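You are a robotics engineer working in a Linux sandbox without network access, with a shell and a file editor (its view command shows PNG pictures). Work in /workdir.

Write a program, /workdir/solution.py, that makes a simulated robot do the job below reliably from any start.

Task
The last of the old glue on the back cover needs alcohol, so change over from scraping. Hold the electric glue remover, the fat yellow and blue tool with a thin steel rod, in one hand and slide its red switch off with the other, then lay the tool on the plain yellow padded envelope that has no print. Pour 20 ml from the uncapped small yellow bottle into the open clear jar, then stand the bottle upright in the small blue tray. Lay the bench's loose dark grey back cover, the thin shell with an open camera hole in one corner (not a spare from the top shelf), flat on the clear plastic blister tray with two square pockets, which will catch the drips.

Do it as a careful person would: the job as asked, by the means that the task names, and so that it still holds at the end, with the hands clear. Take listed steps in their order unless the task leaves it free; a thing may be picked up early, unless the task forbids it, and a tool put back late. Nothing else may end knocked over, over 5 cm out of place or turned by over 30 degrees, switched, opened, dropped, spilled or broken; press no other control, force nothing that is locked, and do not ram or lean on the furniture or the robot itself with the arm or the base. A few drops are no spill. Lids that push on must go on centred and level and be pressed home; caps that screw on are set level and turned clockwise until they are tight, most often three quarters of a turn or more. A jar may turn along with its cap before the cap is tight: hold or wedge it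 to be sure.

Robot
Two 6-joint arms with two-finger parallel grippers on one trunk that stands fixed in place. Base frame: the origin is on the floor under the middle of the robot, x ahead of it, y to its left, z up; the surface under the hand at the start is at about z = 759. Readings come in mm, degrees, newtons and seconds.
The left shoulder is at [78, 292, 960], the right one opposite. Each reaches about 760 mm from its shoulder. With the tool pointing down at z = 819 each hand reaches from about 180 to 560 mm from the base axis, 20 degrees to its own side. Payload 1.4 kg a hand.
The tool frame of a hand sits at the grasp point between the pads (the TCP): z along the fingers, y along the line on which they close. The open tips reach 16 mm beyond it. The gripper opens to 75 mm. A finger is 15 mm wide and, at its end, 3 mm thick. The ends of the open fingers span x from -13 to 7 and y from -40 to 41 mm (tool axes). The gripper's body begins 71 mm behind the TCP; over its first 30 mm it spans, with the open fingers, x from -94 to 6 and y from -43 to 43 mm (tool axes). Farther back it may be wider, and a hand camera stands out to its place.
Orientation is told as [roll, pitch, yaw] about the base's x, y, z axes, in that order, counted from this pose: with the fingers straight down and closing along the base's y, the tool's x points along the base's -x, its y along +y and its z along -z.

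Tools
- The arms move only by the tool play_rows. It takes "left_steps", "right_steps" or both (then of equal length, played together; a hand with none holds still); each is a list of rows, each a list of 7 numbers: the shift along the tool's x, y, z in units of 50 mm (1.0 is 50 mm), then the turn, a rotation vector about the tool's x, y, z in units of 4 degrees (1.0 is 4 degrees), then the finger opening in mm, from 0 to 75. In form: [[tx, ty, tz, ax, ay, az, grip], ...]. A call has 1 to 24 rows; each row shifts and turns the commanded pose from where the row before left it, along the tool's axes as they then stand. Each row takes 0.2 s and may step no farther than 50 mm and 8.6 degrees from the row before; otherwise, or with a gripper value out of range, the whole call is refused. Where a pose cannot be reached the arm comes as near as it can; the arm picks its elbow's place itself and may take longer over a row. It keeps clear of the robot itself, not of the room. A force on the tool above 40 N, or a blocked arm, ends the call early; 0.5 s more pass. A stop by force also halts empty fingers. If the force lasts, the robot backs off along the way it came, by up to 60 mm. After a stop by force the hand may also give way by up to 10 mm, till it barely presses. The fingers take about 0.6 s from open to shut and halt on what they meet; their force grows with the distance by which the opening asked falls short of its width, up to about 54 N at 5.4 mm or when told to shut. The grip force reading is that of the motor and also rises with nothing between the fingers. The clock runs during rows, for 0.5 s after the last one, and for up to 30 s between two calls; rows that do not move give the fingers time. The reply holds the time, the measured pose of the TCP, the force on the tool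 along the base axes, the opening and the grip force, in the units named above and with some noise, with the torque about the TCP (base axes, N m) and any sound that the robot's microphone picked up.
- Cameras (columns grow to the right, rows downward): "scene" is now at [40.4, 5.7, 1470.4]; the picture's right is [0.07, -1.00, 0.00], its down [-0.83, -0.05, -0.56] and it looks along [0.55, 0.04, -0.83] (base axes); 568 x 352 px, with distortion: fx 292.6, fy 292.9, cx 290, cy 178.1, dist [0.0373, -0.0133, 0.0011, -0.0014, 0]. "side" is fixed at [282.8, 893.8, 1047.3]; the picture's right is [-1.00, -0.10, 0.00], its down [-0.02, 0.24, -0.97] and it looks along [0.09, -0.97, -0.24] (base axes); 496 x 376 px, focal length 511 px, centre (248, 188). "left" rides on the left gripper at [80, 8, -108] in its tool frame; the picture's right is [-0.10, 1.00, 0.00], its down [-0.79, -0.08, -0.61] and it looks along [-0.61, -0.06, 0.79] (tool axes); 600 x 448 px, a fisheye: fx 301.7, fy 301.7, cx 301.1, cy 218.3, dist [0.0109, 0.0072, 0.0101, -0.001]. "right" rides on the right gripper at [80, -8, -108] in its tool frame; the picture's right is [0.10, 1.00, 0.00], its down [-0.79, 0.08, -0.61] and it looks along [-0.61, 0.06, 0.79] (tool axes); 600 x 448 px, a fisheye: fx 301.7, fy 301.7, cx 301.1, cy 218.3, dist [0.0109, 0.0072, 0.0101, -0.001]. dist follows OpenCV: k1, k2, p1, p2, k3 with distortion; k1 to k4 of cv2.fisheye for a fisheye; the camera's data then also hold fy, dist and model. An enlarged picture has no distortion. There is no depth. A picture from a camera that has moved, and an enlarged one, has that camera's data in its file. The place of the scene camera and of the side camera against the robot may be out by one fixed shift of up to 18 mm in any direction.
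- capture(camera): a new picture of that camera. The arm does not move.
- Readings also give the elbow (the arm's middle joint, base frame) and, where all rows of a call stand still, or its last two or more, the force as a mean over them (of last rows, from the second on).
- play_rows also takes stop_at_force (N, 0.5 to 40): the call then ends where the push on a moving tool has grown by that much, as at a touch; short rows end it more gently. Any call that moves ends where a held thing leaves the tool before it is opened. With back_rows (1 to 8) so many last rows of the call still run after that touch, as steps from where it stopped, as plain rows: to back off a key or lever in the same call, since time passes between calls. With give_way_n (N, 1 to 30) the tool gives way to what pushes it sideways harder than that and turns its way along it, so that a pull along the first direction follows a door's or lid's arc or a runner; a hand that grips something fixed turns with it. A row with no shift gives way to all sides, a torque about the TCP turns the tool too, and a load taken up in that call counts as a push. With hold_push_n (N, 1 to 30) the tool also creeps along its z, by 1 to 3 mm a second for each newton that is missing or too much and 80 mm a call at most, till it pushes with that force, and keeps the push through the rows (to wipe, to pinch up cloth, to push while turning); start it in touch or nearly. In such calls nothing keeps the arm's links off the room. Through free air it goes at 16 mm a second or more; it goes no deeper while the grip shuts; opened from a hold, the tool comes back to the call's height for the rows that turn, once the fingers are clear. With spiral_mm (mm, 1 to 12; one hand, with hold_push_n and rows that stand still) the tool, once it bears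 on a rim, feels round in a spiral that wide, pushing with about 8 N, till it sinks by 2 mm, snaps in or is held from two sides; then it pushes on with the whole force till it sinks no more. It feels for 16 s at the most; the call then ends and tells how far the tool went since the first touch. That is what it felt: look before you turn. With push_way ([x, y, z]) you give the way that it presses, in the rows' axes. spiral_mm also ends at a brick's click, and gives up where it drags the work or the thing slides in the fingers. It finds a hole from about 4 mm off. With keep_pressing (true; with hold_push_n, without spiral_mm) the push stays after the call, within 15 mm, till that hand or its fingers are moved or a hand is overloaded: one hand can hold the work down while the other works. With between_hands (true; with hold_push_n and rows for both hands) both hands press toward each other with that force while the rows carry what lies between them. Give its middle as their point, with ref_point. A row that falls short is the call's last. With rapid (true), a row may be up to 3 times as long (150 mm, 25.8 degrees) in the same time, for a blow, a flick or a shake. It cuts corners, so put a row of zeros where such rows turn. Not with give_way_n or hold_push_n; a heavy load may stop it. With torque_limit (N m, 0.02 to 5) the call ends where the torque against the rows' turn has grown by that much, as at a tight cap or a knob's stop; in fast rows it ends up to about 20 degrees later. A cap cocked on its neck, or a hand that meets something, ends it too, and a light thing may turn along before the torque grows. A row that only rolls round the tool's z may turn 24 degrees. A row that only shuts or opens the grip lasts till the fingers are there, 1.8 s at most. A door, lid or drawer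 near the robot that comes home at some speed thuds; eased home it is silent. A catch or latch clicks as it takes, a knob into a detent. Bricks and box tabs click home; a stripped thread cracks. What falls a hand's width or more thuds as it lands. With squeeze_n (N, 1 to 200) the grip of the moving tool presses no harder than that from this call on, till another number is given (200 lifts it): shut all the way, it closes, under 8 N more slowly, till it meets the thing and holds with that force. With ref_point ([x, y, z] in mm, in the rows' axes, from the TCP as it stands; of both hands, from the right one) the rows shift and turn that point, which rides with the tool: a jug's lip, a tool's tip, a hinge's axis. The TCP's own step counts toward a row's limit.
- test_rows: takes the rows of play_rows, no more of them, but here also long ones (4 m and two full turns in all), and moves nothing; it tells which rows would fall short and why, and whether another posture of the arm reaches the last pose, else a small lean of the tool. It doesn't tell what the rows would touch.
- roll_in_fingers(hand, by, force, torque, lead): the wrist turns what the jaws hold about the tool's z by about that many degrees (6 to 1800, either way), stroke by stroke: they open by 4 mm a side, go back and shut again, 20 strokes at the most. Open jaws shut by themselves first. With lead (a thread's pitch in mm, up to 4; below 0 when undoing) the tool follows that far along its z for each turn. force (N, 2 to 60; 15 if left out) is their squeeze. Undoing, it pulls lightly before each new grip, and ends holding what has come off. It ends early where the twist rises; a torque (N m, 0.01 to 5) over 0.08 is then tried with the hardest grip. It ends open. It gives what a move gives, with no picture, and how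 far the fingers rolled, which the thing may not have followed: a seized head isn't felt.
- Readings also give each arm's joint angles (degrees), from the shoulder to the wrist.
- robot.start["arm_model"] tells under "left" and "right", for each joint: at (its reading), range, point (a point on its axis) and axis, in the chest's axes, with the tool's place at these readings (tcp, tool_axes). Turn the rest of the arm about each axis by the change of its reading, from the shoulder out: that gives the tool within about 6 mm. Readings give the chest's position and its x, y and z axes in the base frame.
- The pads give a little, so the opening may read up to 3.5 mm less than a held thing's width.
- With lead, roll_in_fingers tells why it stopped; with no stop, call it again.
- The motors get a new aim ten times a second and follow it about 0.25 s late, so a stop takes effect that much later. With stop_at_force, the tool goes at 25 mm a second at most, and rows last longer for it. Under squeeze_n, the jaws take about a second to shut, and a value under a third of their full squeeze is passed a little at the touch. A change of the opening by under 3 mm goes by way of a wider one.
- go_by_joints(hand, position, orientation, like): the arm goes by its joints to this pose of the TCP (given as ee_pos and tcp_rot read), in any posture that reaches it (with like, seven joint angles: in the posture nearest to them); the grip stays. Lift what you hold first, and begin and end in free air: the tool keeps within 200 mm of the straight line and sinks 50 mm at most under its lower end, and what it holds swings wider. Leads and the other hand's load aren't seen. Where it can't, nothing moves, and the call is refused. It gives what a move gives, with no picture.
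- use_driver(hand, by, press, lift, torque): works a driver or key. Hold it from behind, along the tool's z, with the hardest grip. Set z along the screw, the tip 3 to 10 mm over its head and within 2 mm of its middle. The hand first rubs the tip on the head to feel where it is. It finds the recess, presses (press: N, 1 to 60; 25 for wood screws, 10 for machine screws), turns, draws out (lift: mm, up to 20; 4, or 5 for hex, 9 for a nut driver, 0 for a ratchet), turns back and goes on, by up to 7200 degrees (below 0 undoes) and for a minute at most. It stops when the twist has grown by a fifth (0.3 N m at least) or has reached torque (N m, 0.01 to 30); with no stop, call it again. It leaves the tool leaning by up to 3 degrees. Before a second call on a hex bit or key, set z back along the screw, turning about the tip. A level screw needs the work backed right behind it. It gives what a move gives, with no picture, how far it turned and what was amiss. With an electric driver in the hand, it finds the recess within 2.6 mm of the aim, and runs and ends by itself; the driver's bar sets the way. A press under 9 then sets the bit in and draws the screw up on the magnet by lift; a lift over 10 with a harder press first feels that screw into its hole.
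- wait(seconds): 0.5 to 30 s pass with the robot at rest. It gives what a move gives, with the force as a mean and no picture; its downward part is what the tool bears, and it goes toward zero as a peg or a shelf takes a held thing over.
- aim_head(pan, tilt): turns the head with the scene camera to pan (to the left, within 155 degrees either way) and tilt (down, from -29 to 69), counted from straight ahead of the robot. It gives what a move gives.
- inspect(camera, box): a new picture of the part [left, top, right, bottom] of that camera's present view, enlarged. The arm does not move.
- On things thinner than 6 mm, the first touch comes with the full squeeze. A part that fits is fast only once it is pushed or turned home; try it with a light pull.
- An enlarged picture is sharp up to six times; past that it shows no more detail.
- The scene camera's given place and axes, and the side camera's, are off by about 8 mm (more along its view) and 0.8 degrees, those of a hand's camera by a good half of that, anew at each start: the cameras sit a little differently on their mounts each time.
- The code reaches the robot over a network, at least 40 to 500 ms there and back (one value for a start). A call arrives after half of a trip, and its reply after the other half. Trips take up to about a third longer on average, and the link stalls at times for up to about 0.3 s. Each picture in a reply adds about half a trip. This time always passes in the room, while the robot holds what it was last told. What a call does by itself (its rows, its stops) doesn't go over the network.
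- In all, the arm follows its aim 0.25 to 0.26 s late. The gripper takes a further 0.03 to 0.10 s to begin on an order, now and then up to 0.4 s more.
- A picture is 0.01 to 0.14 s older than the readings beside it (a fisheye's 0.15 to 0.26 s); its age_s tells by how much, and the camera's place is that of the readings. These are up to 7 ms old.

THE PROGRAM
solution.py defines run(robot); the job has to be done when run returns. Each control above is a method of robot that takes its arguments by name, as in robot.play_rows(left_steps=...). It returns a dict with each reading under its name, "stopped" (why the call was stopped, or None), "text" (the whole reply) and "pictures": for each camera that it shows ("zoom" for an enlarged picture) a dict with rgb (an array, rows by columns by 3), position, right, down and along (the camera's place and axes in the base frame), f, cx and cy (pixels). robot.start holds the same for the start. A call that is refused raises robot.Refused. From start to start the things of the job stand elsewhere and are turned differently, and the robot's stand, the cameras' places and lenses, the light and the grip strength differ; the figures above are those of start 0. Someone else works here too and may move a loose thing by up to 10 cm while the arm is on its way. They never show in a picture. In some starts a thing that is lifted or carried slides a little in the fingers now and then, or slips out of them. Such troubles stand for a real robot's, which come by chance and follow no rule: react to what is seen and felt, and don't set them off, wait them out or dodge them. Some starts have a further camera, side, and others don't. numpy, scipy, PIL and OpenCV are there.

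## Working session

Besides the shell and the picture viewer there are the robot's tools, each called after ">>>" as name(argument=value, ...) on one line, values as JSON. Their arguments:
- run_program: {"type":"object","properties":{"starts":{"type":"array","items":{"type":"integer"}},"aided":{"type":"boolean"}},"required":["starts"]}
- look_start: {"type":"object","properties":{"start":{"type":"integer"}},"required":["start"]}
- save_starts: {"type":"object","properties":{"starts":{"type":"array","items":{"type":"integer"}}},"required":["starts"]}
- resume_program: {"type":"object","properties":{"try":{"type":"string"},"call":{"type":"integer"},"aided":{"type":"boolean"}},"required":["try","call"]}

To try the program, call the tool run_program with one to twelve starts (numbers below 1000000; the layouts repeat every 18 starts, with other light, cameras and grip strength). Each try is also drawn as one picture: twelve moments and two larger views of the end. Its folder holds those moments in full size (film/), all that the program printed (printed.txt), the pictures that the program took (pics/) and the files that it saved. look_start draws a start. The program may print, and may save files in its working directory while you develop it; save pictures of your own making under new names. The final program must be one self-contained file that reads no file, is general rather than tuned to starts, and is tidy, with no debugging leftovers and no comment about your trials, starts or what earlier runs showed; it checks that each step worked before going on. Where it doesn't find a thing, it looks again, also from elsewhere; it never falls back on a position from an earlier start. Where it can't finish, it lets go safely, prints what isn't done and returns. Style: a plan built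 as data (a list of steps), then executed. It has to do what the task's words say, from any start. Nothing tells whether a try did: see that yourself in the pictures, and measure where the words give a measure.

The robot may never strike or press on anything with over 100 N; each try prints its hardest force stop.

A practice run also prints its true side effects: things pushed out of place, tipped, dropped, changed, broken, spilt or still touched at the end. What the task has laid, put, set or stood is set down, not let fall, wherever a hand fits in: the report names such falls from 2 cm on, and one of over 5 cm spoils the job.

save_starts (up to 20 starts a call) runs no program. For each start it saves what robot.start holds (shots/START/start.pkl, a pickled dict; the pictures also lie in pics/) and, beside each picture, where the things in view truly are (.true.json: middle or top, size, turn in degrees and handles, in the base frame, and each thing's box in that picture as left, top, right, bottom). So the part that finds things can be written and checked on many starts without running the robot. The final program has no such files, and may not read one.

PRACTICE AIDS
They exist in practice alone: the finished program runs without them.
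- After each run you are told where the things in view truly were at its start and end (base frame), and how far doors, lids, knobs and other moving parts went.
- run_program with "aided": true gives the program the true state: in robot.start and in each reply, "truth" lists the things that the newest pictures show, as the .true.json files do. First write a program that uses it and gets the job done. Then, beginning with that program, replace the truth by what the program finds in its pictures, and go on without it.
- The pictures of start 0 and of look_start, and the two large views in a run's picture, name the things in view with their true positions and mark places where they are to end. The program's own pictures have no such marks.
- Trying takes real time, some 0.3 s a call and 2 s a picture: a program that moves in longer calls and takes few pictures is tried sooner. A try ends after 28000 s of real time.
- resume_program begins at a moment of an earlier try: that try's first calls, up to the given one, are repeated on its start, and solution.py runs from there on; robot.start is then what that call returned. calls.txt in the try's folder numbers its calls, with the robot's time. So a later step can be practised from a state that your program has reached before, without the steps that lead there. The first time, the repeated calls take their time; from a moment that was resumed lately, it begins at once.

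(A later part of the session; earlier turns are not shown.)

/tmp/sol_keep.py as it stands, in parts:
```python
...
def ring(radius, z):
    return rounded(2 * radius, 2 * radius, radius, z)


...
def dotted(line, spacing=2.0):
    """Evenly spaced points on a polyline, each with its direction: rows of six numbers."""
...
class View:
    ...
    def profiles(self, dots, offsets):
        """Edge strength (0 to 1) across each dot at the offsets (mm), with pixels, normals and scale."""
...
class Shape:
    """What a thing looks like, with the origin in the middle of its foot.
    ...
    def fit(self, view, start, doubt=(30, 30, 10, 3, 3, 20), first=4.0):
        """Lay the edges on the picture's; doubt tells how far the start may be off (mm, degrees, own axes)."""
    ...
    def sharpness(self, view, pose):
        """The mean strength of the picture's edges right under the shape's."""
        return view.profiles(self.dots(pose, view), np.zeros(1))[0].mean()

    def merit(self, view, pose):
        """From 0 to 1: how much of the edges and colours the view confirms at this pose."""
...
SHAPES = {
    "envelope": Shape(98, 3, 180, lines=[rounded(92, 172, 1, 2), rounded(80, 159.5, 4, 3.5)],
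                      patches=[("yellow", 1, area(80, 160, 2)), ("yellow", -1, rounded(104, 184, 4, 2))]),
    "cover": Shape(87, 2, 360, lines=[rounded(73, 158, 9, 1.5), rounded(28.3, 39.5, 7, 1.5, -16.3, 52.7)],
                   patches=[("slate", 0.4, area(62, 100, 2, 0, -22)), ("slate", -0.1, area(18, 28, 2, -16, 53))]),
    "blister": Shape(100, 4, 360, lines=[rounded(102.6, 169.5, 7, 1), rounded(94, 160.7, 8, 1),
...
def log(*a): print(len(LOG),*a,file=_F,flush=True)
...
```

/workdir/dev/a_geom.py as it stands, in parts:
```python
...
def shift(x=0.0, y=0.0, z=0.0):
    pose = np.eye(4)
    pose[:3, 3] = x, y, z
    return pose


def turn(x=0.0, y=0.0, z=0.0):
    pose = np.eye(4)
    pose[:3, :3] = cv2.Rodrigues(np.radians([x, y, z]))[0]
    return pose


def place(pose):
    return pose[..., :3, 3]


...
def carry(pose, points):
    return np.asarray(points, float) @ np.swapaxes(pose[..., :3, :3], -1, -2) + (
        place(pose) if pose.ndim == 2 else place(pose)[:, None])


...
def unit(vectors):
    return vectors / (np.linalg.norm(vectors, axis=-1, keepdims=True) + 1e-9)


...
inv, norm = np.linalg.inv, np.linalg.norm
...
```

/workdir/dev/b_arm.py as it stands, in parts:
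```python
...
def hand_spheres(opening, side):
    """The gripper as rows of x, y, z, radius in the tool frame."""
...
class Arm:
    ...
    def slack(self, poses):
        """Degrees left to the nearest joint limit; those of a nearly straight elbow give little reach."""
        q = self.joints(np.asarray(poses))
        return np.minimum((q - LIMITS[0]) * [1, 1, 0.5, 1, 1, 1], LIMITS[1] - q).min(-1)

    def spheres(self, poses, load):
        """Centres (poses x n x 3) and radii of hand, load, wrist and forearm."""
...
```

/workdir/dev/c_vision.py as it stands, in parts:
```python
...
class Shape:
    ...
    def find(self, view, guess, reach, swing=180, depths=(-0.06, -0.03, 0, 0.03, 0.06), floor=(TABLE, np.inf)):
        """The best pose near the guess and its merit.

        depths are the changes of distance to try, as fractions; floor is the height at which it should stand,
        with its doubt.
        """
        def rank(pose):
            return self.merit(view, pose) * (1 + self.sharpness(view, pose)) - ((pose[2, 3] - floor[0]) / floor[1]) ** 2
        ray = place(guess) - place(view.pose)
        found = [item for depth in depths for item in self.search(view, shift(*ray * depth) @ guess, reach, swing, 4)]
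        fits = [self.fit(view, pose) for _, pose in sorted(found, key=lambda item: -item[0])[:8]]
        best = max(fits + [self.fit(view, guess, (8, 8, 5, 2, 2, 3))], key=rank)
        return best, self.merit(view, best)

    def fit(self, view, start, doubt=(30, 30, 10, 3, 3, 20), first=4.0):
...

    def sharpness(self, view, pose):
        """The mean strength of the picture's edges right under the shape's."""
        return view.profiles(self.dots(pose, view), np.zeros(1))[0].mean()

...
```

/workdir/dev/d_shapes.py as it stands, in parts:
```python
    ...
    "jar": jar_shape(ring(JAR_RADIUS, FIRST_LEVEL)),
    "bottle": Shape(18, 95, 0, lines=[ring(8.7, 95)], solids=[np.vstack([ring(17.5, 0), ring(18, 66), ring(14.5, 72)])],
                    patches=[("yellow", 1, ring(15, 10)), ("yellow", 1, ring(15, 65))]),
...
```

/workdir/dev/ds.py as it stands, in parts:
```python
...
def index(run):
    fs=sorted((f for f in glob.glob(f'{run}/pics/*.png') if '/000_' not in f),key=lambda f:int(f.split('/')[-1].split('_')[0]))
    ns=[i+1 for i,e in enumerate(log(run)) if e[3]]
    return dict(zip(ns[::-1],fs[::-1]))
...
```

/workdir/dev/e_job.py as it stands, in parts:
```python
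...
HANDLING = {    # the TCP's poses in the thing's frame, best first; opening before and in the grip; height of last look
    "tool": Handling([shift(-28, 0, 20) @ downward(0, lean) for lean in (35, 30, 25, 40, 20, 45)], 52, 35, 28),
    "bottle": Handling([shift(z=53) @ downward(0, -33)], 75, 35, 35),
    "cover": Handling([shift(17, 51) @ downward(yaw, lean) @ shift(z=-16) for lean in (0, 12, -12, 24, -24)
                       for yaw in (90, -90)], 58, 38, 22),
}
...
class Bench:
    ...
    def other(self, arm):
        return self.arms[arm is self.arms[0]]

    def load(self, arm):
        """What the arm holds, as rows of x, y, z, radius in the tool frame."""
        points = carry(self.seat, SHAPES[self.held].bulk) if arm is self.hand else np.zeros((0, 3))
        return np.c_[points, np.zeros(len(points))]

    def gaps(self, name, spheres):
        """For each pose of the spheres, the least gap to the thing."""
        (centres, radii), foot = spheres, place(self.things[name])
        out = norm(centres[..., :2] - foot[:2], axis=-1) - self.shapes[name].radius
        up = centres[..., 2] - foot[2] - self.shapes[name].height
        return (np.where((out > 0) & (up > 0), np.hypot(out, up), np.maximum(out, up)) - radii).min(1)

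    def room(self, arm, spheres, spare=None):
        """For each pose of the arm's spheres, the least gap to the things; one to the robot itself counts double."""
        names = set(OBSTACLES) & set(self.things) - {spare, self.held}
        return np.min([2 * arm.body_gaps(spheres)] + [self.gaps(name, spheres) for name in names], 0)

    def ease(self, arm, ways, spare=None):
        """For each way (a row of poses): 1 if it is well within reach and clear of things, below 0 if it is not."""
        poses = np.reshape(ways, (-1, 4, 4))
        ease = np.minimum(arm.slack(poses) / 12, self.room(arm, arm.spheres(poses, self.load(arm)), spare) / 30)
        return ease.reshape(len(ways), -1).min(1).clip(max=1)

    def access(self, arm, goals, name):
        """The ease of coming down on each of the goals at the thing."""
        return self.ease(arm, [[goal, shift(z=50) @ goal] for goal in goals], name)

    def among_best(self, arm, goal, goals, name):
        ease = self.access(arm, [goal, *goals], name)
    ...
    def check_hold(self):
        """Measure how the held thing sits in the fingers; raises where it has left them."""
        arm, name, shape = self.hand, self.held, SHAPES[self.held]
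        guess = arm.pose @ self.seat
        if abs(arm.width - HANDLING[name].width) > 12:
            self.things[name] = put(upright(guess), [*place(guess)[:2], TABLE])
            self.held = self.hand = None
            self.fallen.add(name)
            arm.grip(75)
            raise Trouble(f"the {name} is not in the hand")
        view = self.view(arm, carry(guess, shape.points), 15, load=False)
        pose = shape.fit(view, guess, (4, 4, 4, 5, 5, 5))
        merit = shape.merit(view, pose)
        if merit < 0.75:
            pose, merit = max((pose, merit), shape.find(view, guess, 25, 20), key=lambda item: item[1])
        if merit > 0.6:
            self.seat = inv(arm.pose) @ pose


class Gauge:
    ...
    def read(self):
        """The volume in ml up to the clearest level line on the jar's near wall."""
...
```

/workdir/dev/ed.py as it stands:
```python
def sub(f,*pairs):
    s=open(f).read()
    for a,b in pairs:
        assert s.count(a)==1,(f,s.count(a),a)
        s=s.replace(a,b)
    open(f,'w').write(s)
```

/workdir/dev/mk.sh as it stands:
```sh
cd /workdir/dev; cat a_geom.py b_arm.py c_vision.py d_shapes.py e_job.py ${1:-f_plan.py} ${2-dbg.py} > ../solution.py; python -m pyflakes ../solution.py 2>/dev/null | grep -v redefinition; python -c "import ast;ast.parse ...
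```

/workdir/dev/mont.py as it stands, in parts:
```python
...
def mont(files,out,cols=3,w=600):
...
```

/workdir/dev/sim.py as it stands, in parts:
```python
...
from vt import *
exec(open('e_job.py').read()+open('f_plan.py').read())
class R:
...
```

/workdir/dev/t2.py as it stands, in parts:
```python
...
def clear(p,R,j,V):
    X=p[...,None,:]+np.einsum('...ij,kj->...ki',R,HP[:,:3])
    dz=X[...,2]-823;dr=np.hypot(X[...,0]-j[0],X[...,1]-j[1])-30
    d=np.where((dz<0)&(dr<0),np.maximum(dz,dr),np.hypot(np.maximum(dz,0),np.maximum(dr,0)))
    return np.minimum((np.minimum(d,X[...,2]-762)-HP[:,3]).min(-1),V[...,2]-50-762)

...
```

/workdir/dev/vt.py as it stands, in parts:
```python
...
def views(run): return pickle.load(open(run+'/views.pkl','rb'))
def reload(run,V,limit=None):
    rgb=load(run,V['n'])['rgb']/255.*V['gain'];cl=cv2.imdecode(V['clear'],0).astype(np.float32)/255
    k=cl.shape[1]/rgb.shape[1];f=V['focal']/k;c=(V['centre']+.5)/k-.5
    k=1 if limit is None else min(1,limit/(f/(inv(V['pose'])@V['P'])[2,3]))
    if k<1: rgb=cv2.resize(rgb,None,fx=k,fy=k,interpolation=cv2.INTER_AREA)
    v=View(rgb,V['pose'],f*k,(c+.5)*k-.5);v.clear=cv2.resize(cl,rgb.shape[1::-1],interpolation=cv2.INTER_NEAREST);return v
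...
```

View /tmp/m.png

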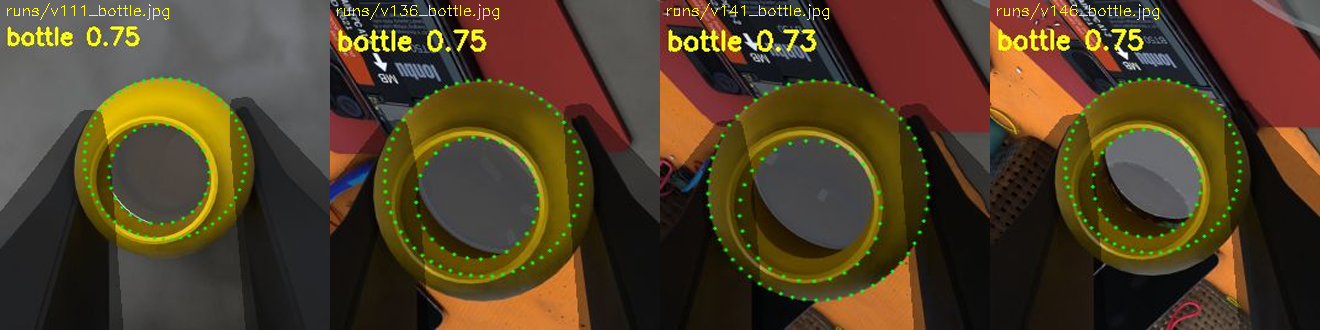

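```bash
cd /workdir/dev; cat t26.py; cat t27.py | head -14; ls ../runs/014_start41/pics | sed -n '60,66p'
```

```text
from vt import *
run='/workdir/runs/'+sys.argv[1];ims=[]
for n in map(int,sys.argv[2:]):
    n=min(k for k in index(run) if k>=n);im=load(run,n)['rgb'][:,:,::-1].copy();cv2.putText(im,str(n),(10,40),0,1.2,(0,255,255),2);ims.append(im)
mont(ims,'/tmp/m.png',4,400)
from vt import *
# gauge pictures with the stream; prints the pour direction as seen by the watcher (picture right, away)
ims=[]
for a in sys.argv[1:]:
    r,ns=a.split(':');run='/workdir/runs/'+r
    for n in map(int,ns.split(',')):
        G=[V for V in views(run) if V['name']=='gauge' and V['n']>=n][0]
        B=[V for V in views(run) if V['name']=='bottle' and V['n']<=G['n']][-1]['P']
        o=unit(B[:3,2]*[1,1,0]);right=unit(G['pose'][:3,0]*[1,1,0]);away=np.cross([0,0,1],right)
        im=load(run,G['n'])['rgb'][:,:,::-1].copy();t='%s %d r%.1f a%.1f'%(r[9:],G['n'],o@right,o@away)
        cv2.putText(im,t,(10,40),0,1.1,(0,255,255),2);ims.append(im)
mont(ims,'/tmp/m.png',4,400)
092_zoom.png
106_zoom.json
106_zoom.png
112_zoom.json
112_zoom.png
113_zoom.json
113_zoom.png
```

```bash
cd /workdir/dev; sed -n '20,56p' vt.py; cat ds.py; cat mont.py | head -20
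```

```text
    return v
def tpose(run,k):
    t=truth(run)[NAMES[k]];return shift(*t['centre'][:2],TABLE+(k=='tool'))@turn(z=t['yaw'])
def draw(v,S,P,col=(0,255,0)):
    im=np.ascontiguousarray((v.rgb[:,:,::-1]*255*(.6+.4*v.clear[...,None])).astype(np.uint8))
    for u in v.pixels(S.dots(P,v)[:,:3]): cv2.circle(im,tuple(int(x*8) for x in np.clip(u,-1e3,1e4)),7,col,-1,cv2.LINE_AA,3)
    return im
def rect(v,P,z,hx,hy,k=4):
    g=np.dstack(np.meshgrid(np.arange(-hx,hx,1/k),-np.arange(-hy,hy,1/k)));g=np.dstack([g,np.full(g.shape[:2],z)])
    return v.sample(v.rgb,v.pixels(carry(P,g)))
def grid(im,hx,hy,k=4,st=10):
    im=np.ascontiguousarray((np.clip(im,0,1)[:,:,::-1]*255).astype(np.uint8));o=im.copy()
    for x in range(-(hx//st)*st,hx,st): cv2.line(o,(int((x+hx)*k),0),(int((x+hx)*k),9999),(0,255,0) if x else (0,0,255),1)
    for y in range(-(hy//st)*st,hy,st): cv2.line(o,(0,int((hy-y)*k)),(9999,int((hy-y)*k)),(0,255,0) if y else (0,0,255),1)
    return cv2.addWeighted(im,.75,o,.25,0)
import pickle,functools
@functools.lru_cache(50)
def views(run): return pickle.load(open(run+'/views.pkl','rb'))
def reload(run,V,limit=None):
    rgb=load(run,V['n'])['rgb']/255.*V['gain'];cl=cv2.imdecode(V['clear'],0).astype(np.float32)/255
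    k=cl.shape[1]/rgb.shape[1];f=V['focal']/k;c=(V['centre']+.5)/k-.5
    k=1 if limit is None else min(1,limit/(f/(inv(V['pose'])@V['P'])[2,3]))
    if k<1: rgb=cv2.resize(rgb,None,fx=k,fy=k,interpolation=cv2.INTER_AREA)
    v=View(rgb,V['pose'],f*k,(c+.5)*k-.5);v.clear=cv2.resize(cl,rgb.shape[1::-1],interpolation=cv2.INTER_NEAREST);return v
def sharp(S,v,P):
    s,at,_,_=v.profiles(S.dots(P,v),np.zeros(1));return s.mean()/max(.3,v.sample(v.clear,at).mean())
def optimise(make,p,steps,data,rounds=3,first=1.5):
    """coordinate descent on edge residuals, jointly with the poses"""
    keys=list(steps);Ps=[P for v,P in data]
    for it in range(rounds):
        S=make(p);Ps=[S.fit(v,P,first=first if it==0 else .8) for (v,_),P in zip(data,Ps)]
        def sc(q):
            S=make(q);return np.mean([sharp(S,v,P) for (v,_),P in zip(data,Ps)])
        for k in keys:
            c=[p[k]+steps[k]*i/(1+it) for i in range(-4,5)];p[k]=c[np.argmax([sc({**p,k:x}) for x in c])]
        print('%.3f'%sc(p),' '.join('%s=%.2f'%kv for kv in p.items()))
    return p,Ps
import pickle,re,cv2,json,numpy as np,glob,functools
@functools.lru_cache(50)
def log(run): return pickle.load(open(run+'/log.pkl','rb'))
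@functools.lru_cache(50)
def index(run):
    fs=sorted((f for f in glob.glob(f'{run}/pics/*.png') if '/000_' not in f),key=lambda f:int(f.split('/')[-1].split('_')[0]))
    ns=[i+1 for i,e in enumerate(log(run)) if e[3]]
    return dict(zip(ns[::-1],fs[::-1]))
def load(run,n):
    f=index(run)[n];e=log(run)[n-1]
    c=dict(list(e[3].values())[0]);c['rgb']=cv2.imread(f)[:,:,::-1].copy();c['file']=f;c['camera']=e[1]['camera'];c['reading']=e[4];return c
def tags(run):
    T={}
    for l in open(run+'/printed.txt'):
        if l.startswith('@'):
            _,n,s=l.strip().split(' ',2);T.setdefault(s,[]).append(int(n)+1)
    return T
def truth(run):
    T={}
    for e in log(run)[::-1]:
        for t in e[2].get('truth',[]):T[t['name']]=t
    return T
import cv2,numpy as np,sys
def mont(files,out,cols=3,w=600):
    ims=[]
    for f in files:
        i=cv2.imread(f) if isinstance(f,str) else f
        i=cv2.resize(i,(w,int(i.shape[0]*w/i.shape[1])),interpolation=cv2.INTER_AREA if w<i.shape[1] else cv2.INTER_CUBIC)
        if isinstance(f,str): cv2.putText(i,'/'.join(f.split('/')[-3::2]),(5,15),0,0.5,(0,255,255),1)
        ims.append(i)
    h=max(i.shape[0] for i in ims)
    ims=[cv2.copyMakeBorder(i,0,h-i.shape[0],0,0,0) for i in ims]
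    while len(ims)%cols: ims.append(np.zeros_like(ims[0]))
    cv2.imwrite(out,np.vstack([np.hstack(ims[i:i+cols]) for i in range(0,len(ims),cols)]))
if __name__=='__main__': mont(sys.argv[4:],sys.argv[1],int(sys.argv[2]),int(sys.argv[3]))
```

```bash
cd /workdir/dev; cat > t45.py <<'E'
from vt import *
ims=[]
for r,k in (('014_start41',0),('014_start40',0),('014_start33',0),('014_start36',1),('013_start24',0),('013_start27',0)):
    run='/workdir/runs/'+r;Vs=[V for V in views(run) if V['name']=='bottle' and V['who'][0]=='check_hold'];V=Vs[k]
    im=load(run,V['n'])['rgb'][:,:,::-1].copy();h,w=im.shape[:2];ims.append(im[:min(h,w),:min(h,w)])
    print(r,V['n'],im.shape,place(inv(V['P'])@V['pose']))
mont(ims,'/tmp/m.png',3,420)
E
python t45.py
```

```text
014_start41 111 (600, 600, 3) [ -7.86   3.13 179.8 ]
014_start40 114 (600, 600, 3) [-10.88 -10.39 185.53]
014_start33 111 (600, 600, 3) [ -6.08  -7.96 185.68]
014_start36 118 (600, 600, 3) [ -7.19   6.81 182.18]
013_start24 120 (600, 600, 3) [ -9.15  12.01 183.9 ]
013_start27 120 (600, 600, 3) [ -6.27   0.92 176.06]
```

View /tmp/m.png

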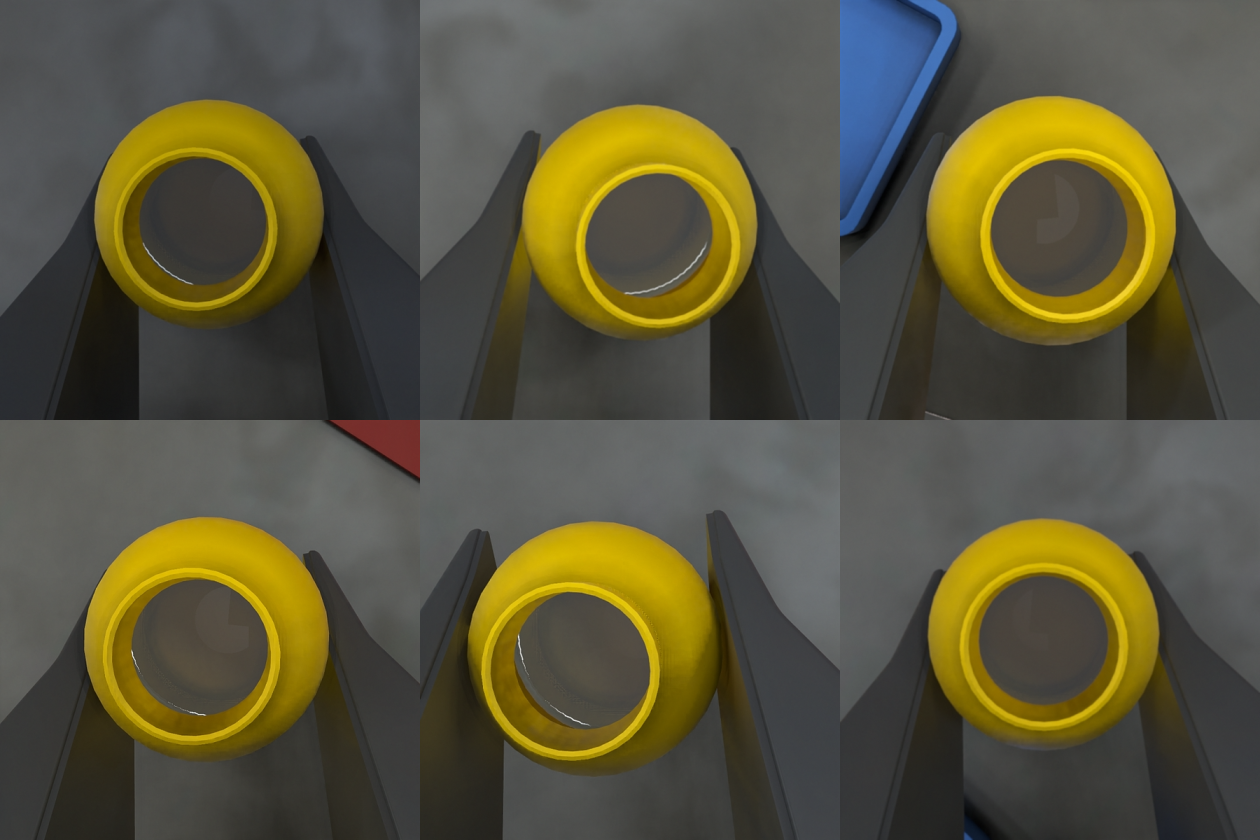

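```bash
cd /workdir/dev; cat > t46.py <<'E'
from vt import *
def make(p): return Shape(18,95,0,lines=[ring(p['a'],95),ring(p['b'],95)],solids=[np.vstack([ring(17.5,0),ring(18,p['h']),ring(p['r2'],69),ring(14.5,72)])],patches=SHAPES['bottle'].patches)
def hold(r):
    run='/workdir/runs/'+r;o={}
    for V in views(run):
        if V['name']=='bottle' and V['who'][0]=='check_hold':o[V['n']]=V
    return run,list(o.values())
def get(run,V):
    v=reload(run,V,4);v.clear[:]=1;return v
SIL=Shape(18,95,0,solids=SHAPES['bottle'].solids)
if __name__=='__main__':
    data=[]
    for r in ('014_start41','014_start40','014_start33','014_start36','013_start24','013_start27'):
        run,Vs=hold(r)
        for V in (Vs[0],Vs[4]):
            v=get(run,V);F=[SIL.fit(v,V['P']@shift(z=dz),(4,4,8,.5,.5,5)) for dz in(-14,-7,0,7,14)];P=max(F,key=lambda P:SIL.sharpness(v,P))
            print(r,V['n'],['%.0f:%.2f'%(place(inv(V['P'])@F_)[2],SIL.sharpness(v,F_)) for F_ in F]);data.append((v,P))
    # radial edge profile round the mouth
    for v,P in data[::2]:
        best=max(((np.mean([v.profiles(np.c_[carry(P@shift(dx,dy),d[:,:3]),d[:,3:]@P[:3,:3].T],np.zeros(1))[0].mean() for d in (dotted(ring(8.6,95)),dotted(ring(9.6,95)))]),dx,dy) for dx in np.arange(-3,3,.25) for dy in np.arange(-3,3,.25)))
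        Q=P@shift(*best[1:]);print(best[1:],' '.join('%.0f'%(100*v.profiles(np.c_[carry(Q,d[:,:3]),d[:,3:]@Q[:3,:3].T],np.zeros(1))[0].mean()) for d in (dotted(ring(r,95)) for r in np.arange(7,11.1,.25))))
E
python t46.py
```

```text
014_start41 111 ['-13:0.48', '0:0.65', '2:0.67', '7:0.72', '13:0.89']
014_start41 127 ['-13:0.44', '1:0.61', '2:0.60', '14:0.89', '14:0.89']
014_start40 114 ['-6:0.76', '1:0.87', '1:0.87', '1:0.87', '2:0.87']
014_start40 129 ['-7:0.68', '1:0.88', '1:0.88', '1:0.88', '1:0.88']
014_start33 111 ['-13:0.51', '1:0.69', '1:0.69', '14:0.89', '14:0.89']
014_start33 126 ['-14:0.45', '1:0.61', '2:0.65', '14:0.87', '14:0.87']
014_start36 118 ['-14:0.45', '-0:0.67', '0:0.68', '9:0.89', '10:0.89']
014_start36 134 ['-13:0.38', '3:0.60', '4:0.62', '14:0.87', '14:0.87']
013_start24 120 ['-7:0.76', '-0:0.85', '-0:0.85', '0:0.85', '0:0.85']
013_start24 137 ['-2:0.83', '-1:0.83', '-0:0.82', '-0:0.82', '-0:0.81']
013_start27 120 ['-13:0.53', '-1:0.60', '-1:0.60', '14:0.88', '14:0.88']
013_start27 136 ['-12:0.46', '-11:0.47', '-1:0.55', '15:0.90', '15:0.90']
(np.float64(-1.5), np.float64(-0.25)) 39 31 32 37 51 74 89 88 77 77 81 79 56 33 34 34 39
(np.float64(-0.25), np.float64(-0.25)) 28 26 28 32 54 80 88 85 73 75 83 80 60 45 47 45 40
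(np.float64(-1.5), np.float64(0.25)) 32 30 34 31 51 78 89 88 76 73 82 82 63 32 32 34 35
(np.float64(-0.5), np.float64(0.25)) 26 29 29 31 49 71 85 83 72 74 79 75 49 39 43 44 43
(np.float64(0.0), np.float64(0.25)) 28 31 24 28 52 77 89 89 81 78 85 86 74 46 44 42 33
(np.float64(-1.75), np.float64(0.25)) 51 44 39 43 57 76 86 85 73 71 78 80 59 35 34 35 38
```

```bash
cd /workdir/dev; cat > t47.py <<'E'
from t46 import *
from multiprocessing import Pool
B=SHAPES['bottle']
M=[B,Shape(18,95,0,lines=[ring(8.6,95),ring(9.6,95)],solids=B.solids,patches=B.patches)]
def one(r):
    run,Vs=hold(r);L=log(run);out=r
    for S in M:
        G=[];seat=None;ms=[]
        for V in Vs:
            v=get(run,V)
            guess=V['P'] if seat is None else V['pose']@seat
            ray=unit(place(guess)-place(v.pose))
            P=max((S.fit(v,shift(*ray*k)@guess,(4,4,4,5,5,5)) for k in(-10,0,10)),key=lambda P:S.sharpness(v,P));seat=inv(V['pose'])@P
            G.append([*place(seat@shift(z=95)),*place(seat)[:2]]);ms.append(S.merit(v,P))
        G=np.array(G);out+=' | z%.0f ptp %s m%.2f'%(np.median(G[:,2]),np.ptp(G,axis=0).round(1),min(ms))
    return out
if __name__=='__main__':
    for o in Pool(2).imap(one,[d.split('/')[-1] for d in sorted(glob.glob('/workdir/runs/01[34]_start*'))]):print(o[9:])
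E
time python t47.py
```

```text
23 | z97 ptp [0.6 1.1 0.9 0.7 1. ] m0.79 | z96 ptp [0.6 0.9 0.7 0.4 0.9] m0.79
24 | z90 ptp [0.8 1.2 1.7 1.6 2.7] m0.67 | z90 ptp [0.6 0.9 1.5 1.7 2.5] m0.68
27 | z80 ptp [0.7 1.  0.9 1.1 2.1] m0.76 | z80 ptp [1.1 0.5 3.6 1.1 3.3] m0.76
29 | z84 ptp [0.2 0.4 1.  0.7 0.8] m0.73 | z83 ptp [0.2 0.1 0.4 0.3 0.3] m0.73
30 | z79 ptp [0.6 1.5 3.2 2.1 4.8] m0.68 | z79 ptp [0.5 2.2 2.9 1.9 4.7] m0.63
31 | z85 ptp [0.8 0.8 1.2 1.4 1.1] m0.72 | z85 ptp [0.3 0.4 0.6 0.5 0.7] m0.74
32 | z90 ptp [1.  0.7 1.9 1.7 1.1] m0.78 | z89 ptp [0.9 0.4 0.8 0.9 0.7] m0.78
33 | z91 ptp [0.8 1.9 6.3 1.6 2.2] m0.77 | z91 ptp [0.2 1.  5.3 0.7 0.4] m0.75
34 | z88 ptp [0.5 0.9 0.9 0.7 1.8] m0.80 | z87 ptp [0.2 1.2 2.9 0.8 2.6] m0.80
35 | z85 ptp [1.  4.3 2.6 0.6 2.5] m0.79 | z85 ptp [0.9 4.  1.8 0.3 1.6] m0.79
36 | z78 ptp [0.6 1.9 0.7 0.9 2.3] m0.71 | z78 ptp [0.6 1.9 0.9 1.2 3.1] m0.73
37 | z87 ptp [0.7 1.  1.3 1.4 1.8] m0.69 | z87 ptp [0.3 1.2 0.9 0.4 2.4] m0.71
38 | z86 ptp [0.7 1.  3.2 1.6 1.9] m0.75 | z86 ptp [0.3 1.1 2.7 1.2 2.4] m0.76
39 | z87 ptp [1.  0.6 1.1 1.5 1. ] m0.76 | z87 ptp [0.8 0.4 0.6 0.3 0.3] m0.76
40 | z91 ptp [0.3 1.6 1.4 0.8 1. ] m0.78 | z91 ptp [0.2 1.6 2.5 0.7 2.8] m0.80
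41 | z84 ptp [1.1 1.1 1.6 2.  2. ] m0.74 | z85 ptp [0.4 0.1 0.6 0.4 0.4] m0.74
real	1m44.772s
user	3m7.708s
sys	0m6.649s
```

```bash
cd /workdir/dev; python - <<'E'
from ed import sub
sub('c_vision.py',('''        def rank(pose):
            return self.merit(view, pose) * (1 + self.sharpness(view, pose)) - ((pose[2, 3] - floor[0]) / floor[1]) ** 2
        ray =''','''        ray ='''),
('''        best = max(fits + [self.fit(view, guess, (8, 8, 5, 2, 2, 3))], key=rank)
''','''        best = max(fits + [self.fit(view, guess, (8, 8, 5, 2, 2, 3))],
                   key=lambda pose: self.rank(view, pose) - ((pose[2, 3] - floor[0]) / floor[1]) ** 2)
'''),
('''    def sharpness(self, view, pose):''','''    def rank(self, view, pose):
        """Like the merit, but it tells an exact fit from a near one."""
        return self.merit(view, pose) * (1 + self.sharpness(view, pose))

    def sharpness(self, view, pose):'''))
sub('e_job.py',('''        view = self.view(arm, carry(guess, shape.points), 15, load=False)
        pose = shape.fit(view, guess, (4, 4, 4, 5, 5, 5))
        merit = shape.merit(view, pose)
        if merit < 0.75:
            pose, merit = max((pose, merit), shape.find(view, guess, 25, 20), key=lambda item: item[1])
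        if merit > 0.6:
            self.seat = inv(arm.pose) @ pose
''','''        if name == "bottle":    # seen from its mouth, before the fingers; only the outline's size tells how far it is
            view, depths = self.cameras[arm].view(carry(guess, shape.points), 15), (-10, 0, 10)
        else:
            view, depths = self.view(arm, carry(guess, shape.points), 15, load=False), (0,)
        ray = unit(place(guess) - place(view.pose))
        fits = [shape.fit(view, shift(*ray * depth) @ guess, (4, 4, 4, 5, 5, 5)) for depth in depths]
        if max(shape.rank(view, pose) for pose in fits) < 1.2:
            fits.append(shape.find(view, guess, 25, 20)[0])
        pose = max(fits, key=lambda pose: shape.rank(view, pose))
        if shape.merit(view, pose) > 0.6:
            self.seat = inv(arm.pose) @ pose
'''))
sub('d_shapes.py',('ring(8.7, 95)','ring(8.6, 95)'))
E
cat > t48.py <<'E'
from t46 import *
from multiprocessing import Pool
def one(r):
    run,Vs=hold(r);out=r;S=SHAPES['bottle'];res=[];rk=[]
    for V in Vs[::4]:
        v=get(run,V);ray=unit(place(V['P'])-place(v.pose))
        F=[S.fit(v,shift(*ray*k)@V['P'],(4,4,4,5,5,5)) for k in(-20,-10,0,10)];T=max(F,key=lambda P:S.sharpness(v,P));rk.append(S.rank(v,T))
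        for e in(-12,14):
            g=shift(*ray*e)@T@shift(2,0,0)@turn(y=4)
            F=[S.fit(v,shift(*ray*k)@g,(4,4,4,5,5,5)) for k in(-10,0,10)]
            if max(S.rank(v,P) for P in F)<1.2:F.append(S.find(v,g,25,20)[0])
            P=max(F,key=lambda P:S.rank(v,P));res.append(norm(place(inv(T)@P@shift(z=95))-[0,0,95]))
    o={}
    for V in views(run):
        if V['name']!='bottle' and V['who'][0]=='check_hold' and V['n'] not in o:
            o[V['n']]=(V['name'][0],SHAPES[V['name']].rank(reload(run,V,4),V['P']),V['m'])
    return out+' err %.1f rank %.2f '%(max(res),min(rk))+' '.join('%s%.2f'%x[:2] for x in o.values())
if __name__=='__main__':
    for o in Pool(2).imap(one,[d.split('/')[-1] for d in sorted(glob.glob('/workdir/runs/01[34]_start*'))]):print(o[9:])
E
time python t48.py
```

```text
multiprocessing.pool.RemoteTraceback: 
"""
Traceback (most recent call last):
  File "/workdir/dev/t48.py", line 15, in one
    if V['name']!='bottle' and V['who'][0]=='check_hold' and V['n'] not in o:
                               ~^^^^^^^
KeyError: 'who'
"""

The above exception was the direct cause of the following exception:

Traceback (most recent call last):
  File "/workdir/dev/t48.py", line 19, in <module>
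    for o in Pool(2).imap(one,[d.split('/')[-1] for d in sorted(glob.glob('/workdir/runs/01[34]_start*'))]):print(o[9:])
             ~~~~~~~~~~~~^^^^^^^^^^^^^^^^^^^^^^^^^^^^^^^^^^^^^^^^^^^^^^^^^^^^^^^^^^^^^^^^^^^^^^^^^^^^^^^^^^
KeyError: 'who'

real	0m9.830s
user	0m18.538s
sys	0m0.387s
```

```bash
cd /workdir/dev; sed -i "s/V\['name'\]!='bottle' and/V['name'] in('tool','cover') and/" t48.py; time python t48.py
```

```text
23 err 1.2 rank 1.44 t1.29 t1.29 t1.08 t1.19 t1.08 c1.23 c1.28 c1.27 c1.24
24 err 1.6 rank 1.20 t1.33 t1.29 t1.38 t1.29 t1.28 c1.38 c1.41 c1.40 c1.41
27 err 0.3 rank 1.39 t0.71 t0.63 t0.30 t0.55 t0.53 c1.39 c1.41 c1.39 c1.37
29 err 0.4 rank 1.34 t1.09 t1.01 t1.32 t1.08 t1.08 c0.81 c0.81 c0.76 c0.74
30 err 0.8 rank 1.36 t1.29 t1.29 t1.18 t0.98 t0.97 c1.37 c1.39 c1.40 c1.39
31 err 1.3 rank 1.44 t1.22 t1.18 t1.18 t0.98 t0.95 c0.88 c0.87 c0.87 c0.86
32 err 9.8 rank 1.42 t1.32 t1.25 t1.39 t1.15 t1.11 c1.39 c1.45 c1.35 c1.11
33 err 0.4 rank 1.36 t1.18 t1.16 t1.18 t1.19 t1.05 c1.35 c1.40 c1.39 c1.41
34 err 1.1 rank 1.40 t1.18 t1.27 t0.89 t1.01 t1.01 c1.36 c1.42 c1.47 c1.45
35 err 2.0 rank 1.44 t1.23 t1.36 t1.13 t1.33 t1.33 c1.34 c1.40 c1.39 c1.40
36 err 3.1 rank 1.26 t1.30 t1.22 t1.06 t1.30 t1.29 c1.42 c1.45 c1.35 c1.41
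37 err 4.4 rank 1.37 t1.26 t1.23 t1.13 t0.97 t0.80 c1.43 c1.40 c1.47 c1.46
38 err 2.3 rank 1.39 t1.19 t1.22 t0.94 t1.03 t0.99 c1.37 c1.41 c1.42 c1.44
39 err 0.8 rank 1.44 t1.09 t0.99 t1.37 t1.16 t1.13 c1.09 c1.13 c1.03 c1.05
40 err 4.4 rank 1.47 t1.29 t1.19 t1.16 t1.17 t1.24 c1.46 c1.50 c1.47 c1.49
41 err 1.9 rank 1.38 t1.38 t1.33 t1.21 t1.21 t1.04 c0.87 c0.89 c0.97 c0.94
real	1m5.369s
user	2m4.467s
sys	0m2.796s
```

```bash
cd /workdir/dev; sed -i 's/for pose in fits) < 1.2:/for pose in fits) < 1.1:/' e_job.py; f() { grep -E "see $2 check_hold" ../runs/$1/log.txt | awk '{print $1}' | uniq | sed -n "$3" | while read n; do printf "../runs/$1/v%03d_$2.jpg " $n; done; }; python mont.py /tmp/m.png 4 330 $(f 013_start27 tool '1p;3p;5p') $(f 013_start29 cover 1p) ; grep -E "see tool" ../runs/013_start27/log.txt | awk '{printf "%s:%s:%s ",$1,$4,$5}'
```

```text
13:survey:0.89 15:spot:0.98 18:spot:0.97 21:spot:0.90 27:check_hold:0.46 27:check_hold:0.46 29:check_hold:0.44 29:check_hold:0.43 31:check_hold:0.20 31:check_hold:0.20 36:see_switch:0.74 39:see_switch:0.73 67:see_switch:0.75 70:see_switch:0.74 76:check_hold:0.36 76:check_hold:0.35 79:check_hold:0.35 79:check_hold:0.36 97:spot:0.98 
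```

View /tmp/m.png

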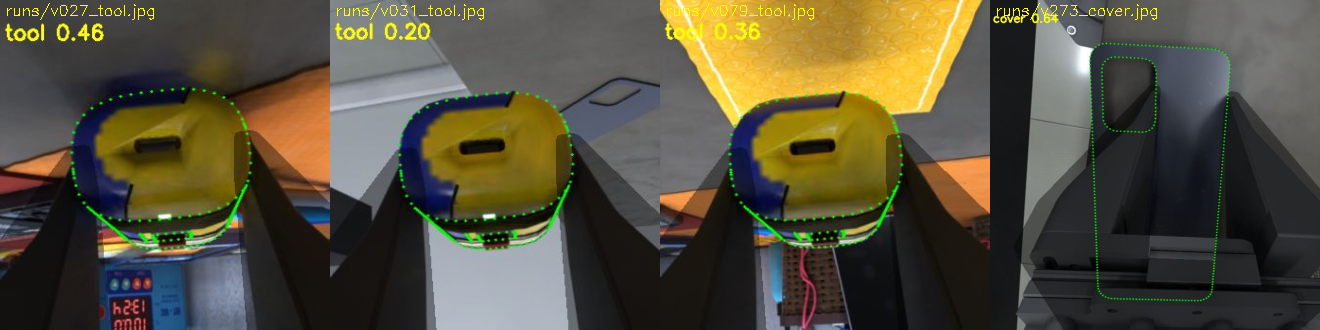

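```bash
cd /workdir/dev; grep -n "spheres(\|self.load\|\.load(" e_job.py f_plan.py b_arm.py sim.py | cut -c1-170
```

```text
e_job.py:84:        ease = np.minimum(arm.slack(poses) / 12, self.room(arm, arm.spheres(poses, self.load(arm)), spare) / 30)
e_job.py:106:        own, other = np.vstack([hand_spheres(arm.opening, arm.side), self.load(arm)]), self.other(arm)
e_job.py:114:            spheres = arm.spheres(np.array(route), self.load(arm))
e_job.py:115:            beside = gaps_between(spheres, other.spheres(other.pose[None], self.load(other)))
e_job.py:128:        fingers = hand_spheres(arm.width, arm.side)[:4 * len(FINGER), :3]
e_job.py:221:        lowest = arm.spheres(poses, self.load(arm))[0][..., 2].min(1)
e_job.py:238:                hand = arm.spheres(goal[None], self.load(arm))
e_job.py:510:        clear = self.gaps("jar", arm.spheres(ways.reshape(-1, 4, 4), self.load(arm))).reshape(len(ways), -1).min(1)
e_job.py:519:            centres, radii = watcher.spheres(posts, sight)
e_job.py:522:                apart = gaps_between((centres, radii), arm.spheres(ways[index], self.load(arm)))
b_arm.py:15:def hand_spheres(opening, side):
b_arm.py:80:    def spheres(self, poses, load):
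b_arm.py:82:        own = np.vstack([hand_spheres(self.opening, self.side), load])
sim.py:9:    r=R();r.t=0;r.start=pickle.load(open(f'../shots/{s}/start.pkl','rb'));j=Job(r);T={}
sim.py:11:        for t in json.load(open(f))['things']:T[t['name']]=t
sim.py:27:    o=a.opening;a.opening=max(a.width,0) if J.hand is a else o;S=a.spheres(P,J.load(a));a.opening=o
sim.py:29:    if 'stroke' not in st and not(step=='switch_off' and 'settle' in st):note('arms',gaps_between(S,b.spheres(b.pose[None],J.load(b))).min(),who)
sim.py:63:        j.things[name]=p;G=np.array(goals);S=arm.spheres(G,j.load(arm));e=j.ease(arm,[[g,shift(z=50)@g] for g in goals],name);k=e.argmax()
```

```bash
cd /workdir/dev; python - <<'E'
from ed import sub
sub('b_arm.py',('''    def spheres(self, poses, load):
        """Centres (poses x n x 3) and radii of hand, load, wrist and forearm."""
        own = np.vstack([hand_spheres(self.opening, self.side), load])
''','''    def spheres(self, poses, own):
        """Centres (poses x n x 3) and radii of the hand's own spheres, followed by five for the forearm."""
'''))
s=open('e_job.py').read()
a=s.index('    def load(self, arm):');b=s.index('    def gaps(self, name')
s=s[:a]+'''    def bulk(self, arm, opened=False):
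        """The hand and what it holds, as rows of x, y, z, radius in the tool frame; opened, as when it lets go."""
        if arm is not self.hand:
            return hand_spheres(arm.opening, arm.side)
        points, handling = carry(self.seat, SHAPES[self.held].bulk), HANDLING[self.held]
        hand = hand_spheres(handling.opening if opened else handling.width, arm.side)
        return np.vstack([hand, np.c_[points, np.zeros(len(points))]])

'''+s[b:]
open('e_job.py','w').write(s)
sub('e_job.py',('def ease(self, arm, ways, spare=None):','def ease(self, arm, ways, spare=None, opened=False):'),
('''        ease = np.minimum(arm.slack(poses) / 12, self.room(arm, arm.spheres(poses, self.load(arm)), spare) / 30)
        return ease.reshape(len(ways), -1).min(1).clip(max=1)''','''        room = self.room(arm, arm.spheres(poses, self.bulk(arm, opened)), spare)
        return np.minimum(arm.slack(poses) / 12, room / 30).reshape(len(ways), -1).min(1).clip(max=1)'''),
('for goal in goals], name)\n\n    def among','for goal in goals], name, opened=True)\n\n    def among'),
('own, other = np.vstack([hand_spheres(arm.opening, arm.side), self.load(arm)]), self.other(arm)','own, other = self.bulk(arm), self.other(arm)'),
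('spheres = arm.spheres(np.array(route), self.load(arm))','spheres = arm.spheres(np.array(route), own)'),
('watcher.spheres(posts, sight)','watcher.spheres(posts, np.vstack([self.bulk(watcher), sight]))'))
s=open('e_job.py').read().replace('self.load(','self.bulk(');open('e_job.py','w').write(s)
s=open('sim.py').read()
s=s.replace("o=a.opening;a.opening=max(a.width,0) if J.hand is a else o;S=a.spheres(P,J.load(a));a.opening=o","S=a.spheres(P,J.bulk(a))").replace('J.load(','J.bulk(').replace('j.load(','j.bulk(').replace("e=j.ease(arm,[[g,shift(z=50)@g] for g in goals],name)","e=j.access(arm,goals,name)")
open('sim.py','w').write(s)
E
awk 'length>120{print FILENAME": "FNR}' a_geom.py b_arm.py c_vision.py e_job.py; sh simall.sh 0 0 | sed 's/ bl=0([0-9 ]*)//; s/seen=[0-9]*(look:jar)//'
```

```text
0 slack=9 room=17 body=30 seen=78 (llr)
1 slack=13 room=17 body=22  (llr)
2 slack=8 room=17 body=19 seen=69 (llr)
3 slack=7 room=17 body=17 seen=67 (lrr)
4 slack=8 room=17 body=36 seen=69 (llr)
5 slack=8 room=17 body=8 seen=59 (llr)
6 slack=9 room=17 body=9 seen=69 (llr)
7 slack=9 arms=24(pour:bottle:travel/park) room=10(take:None:settle>jar) body=16 seen=69 (llr)
8 slack=8 room=18 body=25  (llr)
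9 slack=8 room=17 body=23 seen=69 (llr)
10 slack=9 room=17 body=21 seen=69 (llr)
11 slack=11 room=18 body=9 seen=59 (lrr)
12 slack=6 room=17 body=33 seen=69 (llr)
13 slack=9 room=17 body=34  (llr)
14 slack=9 room=6(take:None:settle>jar) body=51  (llr)
15 slack=10 room=15(take:bottle:grip>tray) body=19 seen=69 (lrr)
16 slack=9 room=17 body=19  (llr)
17 slack=6 room=17 body=19  (llr)
```

```bash
cd /workdir/dev; for r in 013_start24 011_start9; do sed -n "/>> lay \['bottle'/,/>> take \['cover'/p" ../runs/$r/log.txt | grep -E "see (tray|bottle spot)|lowered|travel|lower" | sed 's/\] \[[^]]*\] F/] F/; s/ w .*//; s/yaw.*//; s/ mv . //' | cut -c1-110; done; grep -h lowered ../runs/01[134]_start*/log.txt | awk '{printf "%.0f ",$3}'
```

```text
232   travel 26 at [187.  233.5 941.1] lag [-0.9 -0.6  5. ] F [1.2, -0.6, 1.1]
233 see tray spot 0.98 [278.6 141.2 760.7] tilt [-6.2  2.5] 
234   travel 7 at [219.2 197.7 871.2] lag [-2.2  2.1  4.7] F [0.7, 1.6, 0.9]
236 see tray spot 0.81 [262.  150.7 754.5] tilt [0.7 1.1] 
237   travel 14 at [269.5 150.4 854.1] lag [1.6 0.8 6.9] F [0.7, 0.0, 1.4]
239 see tray spot 0.60 [263.4 151.  753.9] tilt [ 1.7 -0.8] 
242   lower 2 at [268.5 149.8 827.5] lag [ 0.8 -1.2  7. ] F [0.3, 0.2, 1.5]
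243   lower 2 at [267.6 150.7 819.9] lag [ 0.2 -1.2  9.4] F [0.3, 0.0, 4.0]
244   lower 2 at [269.4 152.5 819.3] lag [ 1.8  0.3 17.1] F [-1.5, 0.5, 7.6]
244 lowered 20.0
245 see tray spot 0.91 [265.1 152.6 754.7] tilt [ 0.3 -1.2] 
250 see bottle spot 0.84 [253.9 155.9 768.7] tilt [ 5.  -1.3] 
251 see tray spot 0.99 [271.5 152.1 767.3] tilt [ 0.  -0.2] 
237   travel 38 at [287.3  18.6 937.1] lag [-0.2  2.2  0.4] F [-1.5, 7.1, -1.2]
238 see tray spot 0.98 [390.4  -7.2 737.1] tilt [-0.3 -3.4] 
239   travel 8 at [333.5   0.4 860.2] lag [-1.1 -2.1  3.3] F [-0.3, -1.9, 1.5]
241 see tray spot 0.98 [403.6 -23.5 735.4] tilt [2.2 0.9] 
242   travel 5 at [404.5 -22.  835.4] lag [-2.3 -0.3  1.6] F [-3.3, 6.2, -0.1]
244 see tray spot 0.67 [400.8 -25.3 739.7] tilt [-0.5 -0.8] 
251   lower 2 at [404.9 -26.4 819.5] lag [ 0.1  1.4 -1.6] F [0.7, -3.7, -0.6]
252   lower 2 at [405.2 -26.2 815.5] lag [ 1.1 -0.1  4.4] F [-0.1, 2.2, 1.0]
253   lower 2 at [404.9 -24.6 806.6] lag [ 1.7 -0.   5.5] F [2.3, -1.6, 0.3]
254   lower 2 at [404.5 -25.6 806.1] lag [ 2.  -1.6 13.2] F [-3.5, 6.1, 3.4]
254 lowered 20.1
255 see tray spot 0.83 [407.9 -29.1 739.8] tilt [2.8 0.8] 
260 see bottle spot 0.83 [394.3 -25.4 754.4] tilt [5.  0.1] 
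261 see tray spot 0.99 [407.6 -27.2 751.8] tilt [ 2.  -0.4] 
-2 2 -13 -0 -6 -3 2 -13 -0 2 -1 2 -10 -2 2 -12 0 -5 -4 3 -14 1 -5 -3 2 20 1 -2 -2 2 10 1 -6 -2 -0 20 2 -2 -4 2 1 2 27 -1 3 -14 5 -1 -1 1 -14 1 21 -2 2 0 4 -2 -2 2 -1 2 -6 -3 2 -16 2 -9 -2 1 -8 2 -6 -2 2 1 1 -6 -1 1 -12 0 -1 -1 2 -2 3 1 -1 -0 -17 1 -10 -1 3 -12 2 4 -2 2 0 1 1 -6 -3 3 -16 5 -4 
```

```bash
cd /workdir/dev; grep -E "lowered 2[0-9]" ../runs/01[134]_start*/log.txt; for r in 013_start27 013_start30; do sed -n "/>> lay \['cover'/,\$p" ../runs/$r/log.txt | grep -E "see (blister|cover spot)|lowered|travel|lower|grip \[" | sed 's/\] \[[^]]*\] F/] F/; s/ w .*//; s/yaw.*//; s/ mv . //' | cut -c1-110; done
```

```text
../runs/011_start9/log.txt:254 lowered 20.1
../runs/013_start24/log.txt:244 lowered 20.0
../runs/013_start27/log.txt:302 lowered 26.9
../runs/013_start30/log.txt:319 lowered 20.9
288   travel 30 at [ 397.8 -303.   907.4] lag [ 0.4  2.8 -3.7] F [6.6, -0.9, 1.3]
289 see blister spot 0.53 [ 569.9 -340.4  756.4] tilt [1.3 2. ] 
290 see blister spot 0.56 [ 563.  -348.9  754.6] tilt [0.6 1.3] 
291   travel 8 at [ 386.8 -405.2  875.1] lag [ 2.8 -0.3  4. ] F [0.9, 0.9, 2.9]
292 see blister spot 0.75 [ 573.6 -336.5  749.2] tilt [4.  0.9] 
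293   travel 4 at [ 458.1 -395.1  840.5] lag [-2.   1.4  0.9] F [0.2, -0.6, -0.9]
294    grip [17.4 52.1 18.2] z [  0.1   0.1 -57.3] y [-57.3   0.7  -0.1]
295 see blister spot 0.66 [ 575.4 -334.   751.1] tilt [3.1 1.9] 
296   travel 19 at [ 550.7 -383.5  811.9] lag [-1.9  0.1 -7.5] F [-0.1, 0.0, -0.6]
297    grip [17.3 51.8 18. ] z [  0.1   0.7 -57.3] y [-57.3   1.   -0.1]
298 see blister spot 0.15 [ 570.5 -353.6  744.8] tilt [-1.   0.1] 
301   lower 2 at [ 552.6 -382.8  800.2] lag [-1.6  0.7 -4.7] F [-2.0, 0.1, 0.1]
302   lower 2 at [ 555.8 -384.1  798.1] lag [ 1.5 -0.3  3.2] F [-1.7, -0.1, 0.2]
302 lowered 26.9
303 see blister spot 0.42 [ 577.8 -345.4  755.7] tilt [-2.2  1.1] 
308 see cover spot 0.83 [ 574.1 -332.6  773.8] tilt [-2.8  0.1] 
309 see blister spot 0.87 [ 571.  -337.   754.4] tilt [-2.   3.2] 
310   travel 15 at [ 260.7 -468.5  983.9] lag [ 0.7  1.5 -1.1] F [4.9, -2.1, 2.5]
303   travel 37 at [ 410.  -275.2  908.9] lag [-1.7 -2.1 -0.3] F [-0.8, -1.4, -1.3]
304 see blister spot 0.98 [ 508.5 -269.   761.5] tilt [0.5 2.2] 
305   travel 4 at [ 461.2 -247.3  852.2] lag [-3.1 -0.2  0.2] F [-6.7, -2.7, 0.6]
306    grip [17.4 51.8 17.2] z [  0.2  -0.6 -57.3] y [-57.3  -0.9  -0.2]
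307 see blister spot 0.90 [ 511.5 -261.6  759.8] tilt [-0.2 -0.1] 
308   travel 7 at [ 533.4 -210.8  831.9] lag [0.9 0.4 2.9] F [-9.8, -4.2, -0.5]
309    grip [17.4 51.8 16.9] z [  0.1  -0.1 -57.3] y [-57.3  -0.6  -0.1]
310 see blister spot 0.39 [ 513.5 -258.1  755.1] tilt [ 1.5 -0.3] 
317   lower 2 at [ 534.6 -209.9  812.5] lag [ 0.5  0.9 -2.5] F [9.1, 3.2, -0.4]
318   lower 2 at [ 533.  -210.5  804. ] lag [ 0.1  1.1 -1. ] F [-0.1, 0.2, 1.2]
319   lower 2 at [ 535.9 -210.   801.6] lag [3.4 2.  5.9] F [-4.1, -1.4, 1.5]
319 lowered 20.9
320 see blister spot 0.57 [ 512.8 -261.8  760.3] tilt [ 0.8 -0.3] 
325 see cover spot 0.86 [ 517.3 -265.   773.7] tilt [0.2 0.3] 
326 see blister spot 0.83 [ 516.9 -254.4  768.7] tilt [4.  7.1] 
327   travel 12 at [ 261.5 -470.7  983.6] lag [ 1.5 -0.7 -1.4] F [4.6, -2.4, 2.8]
```

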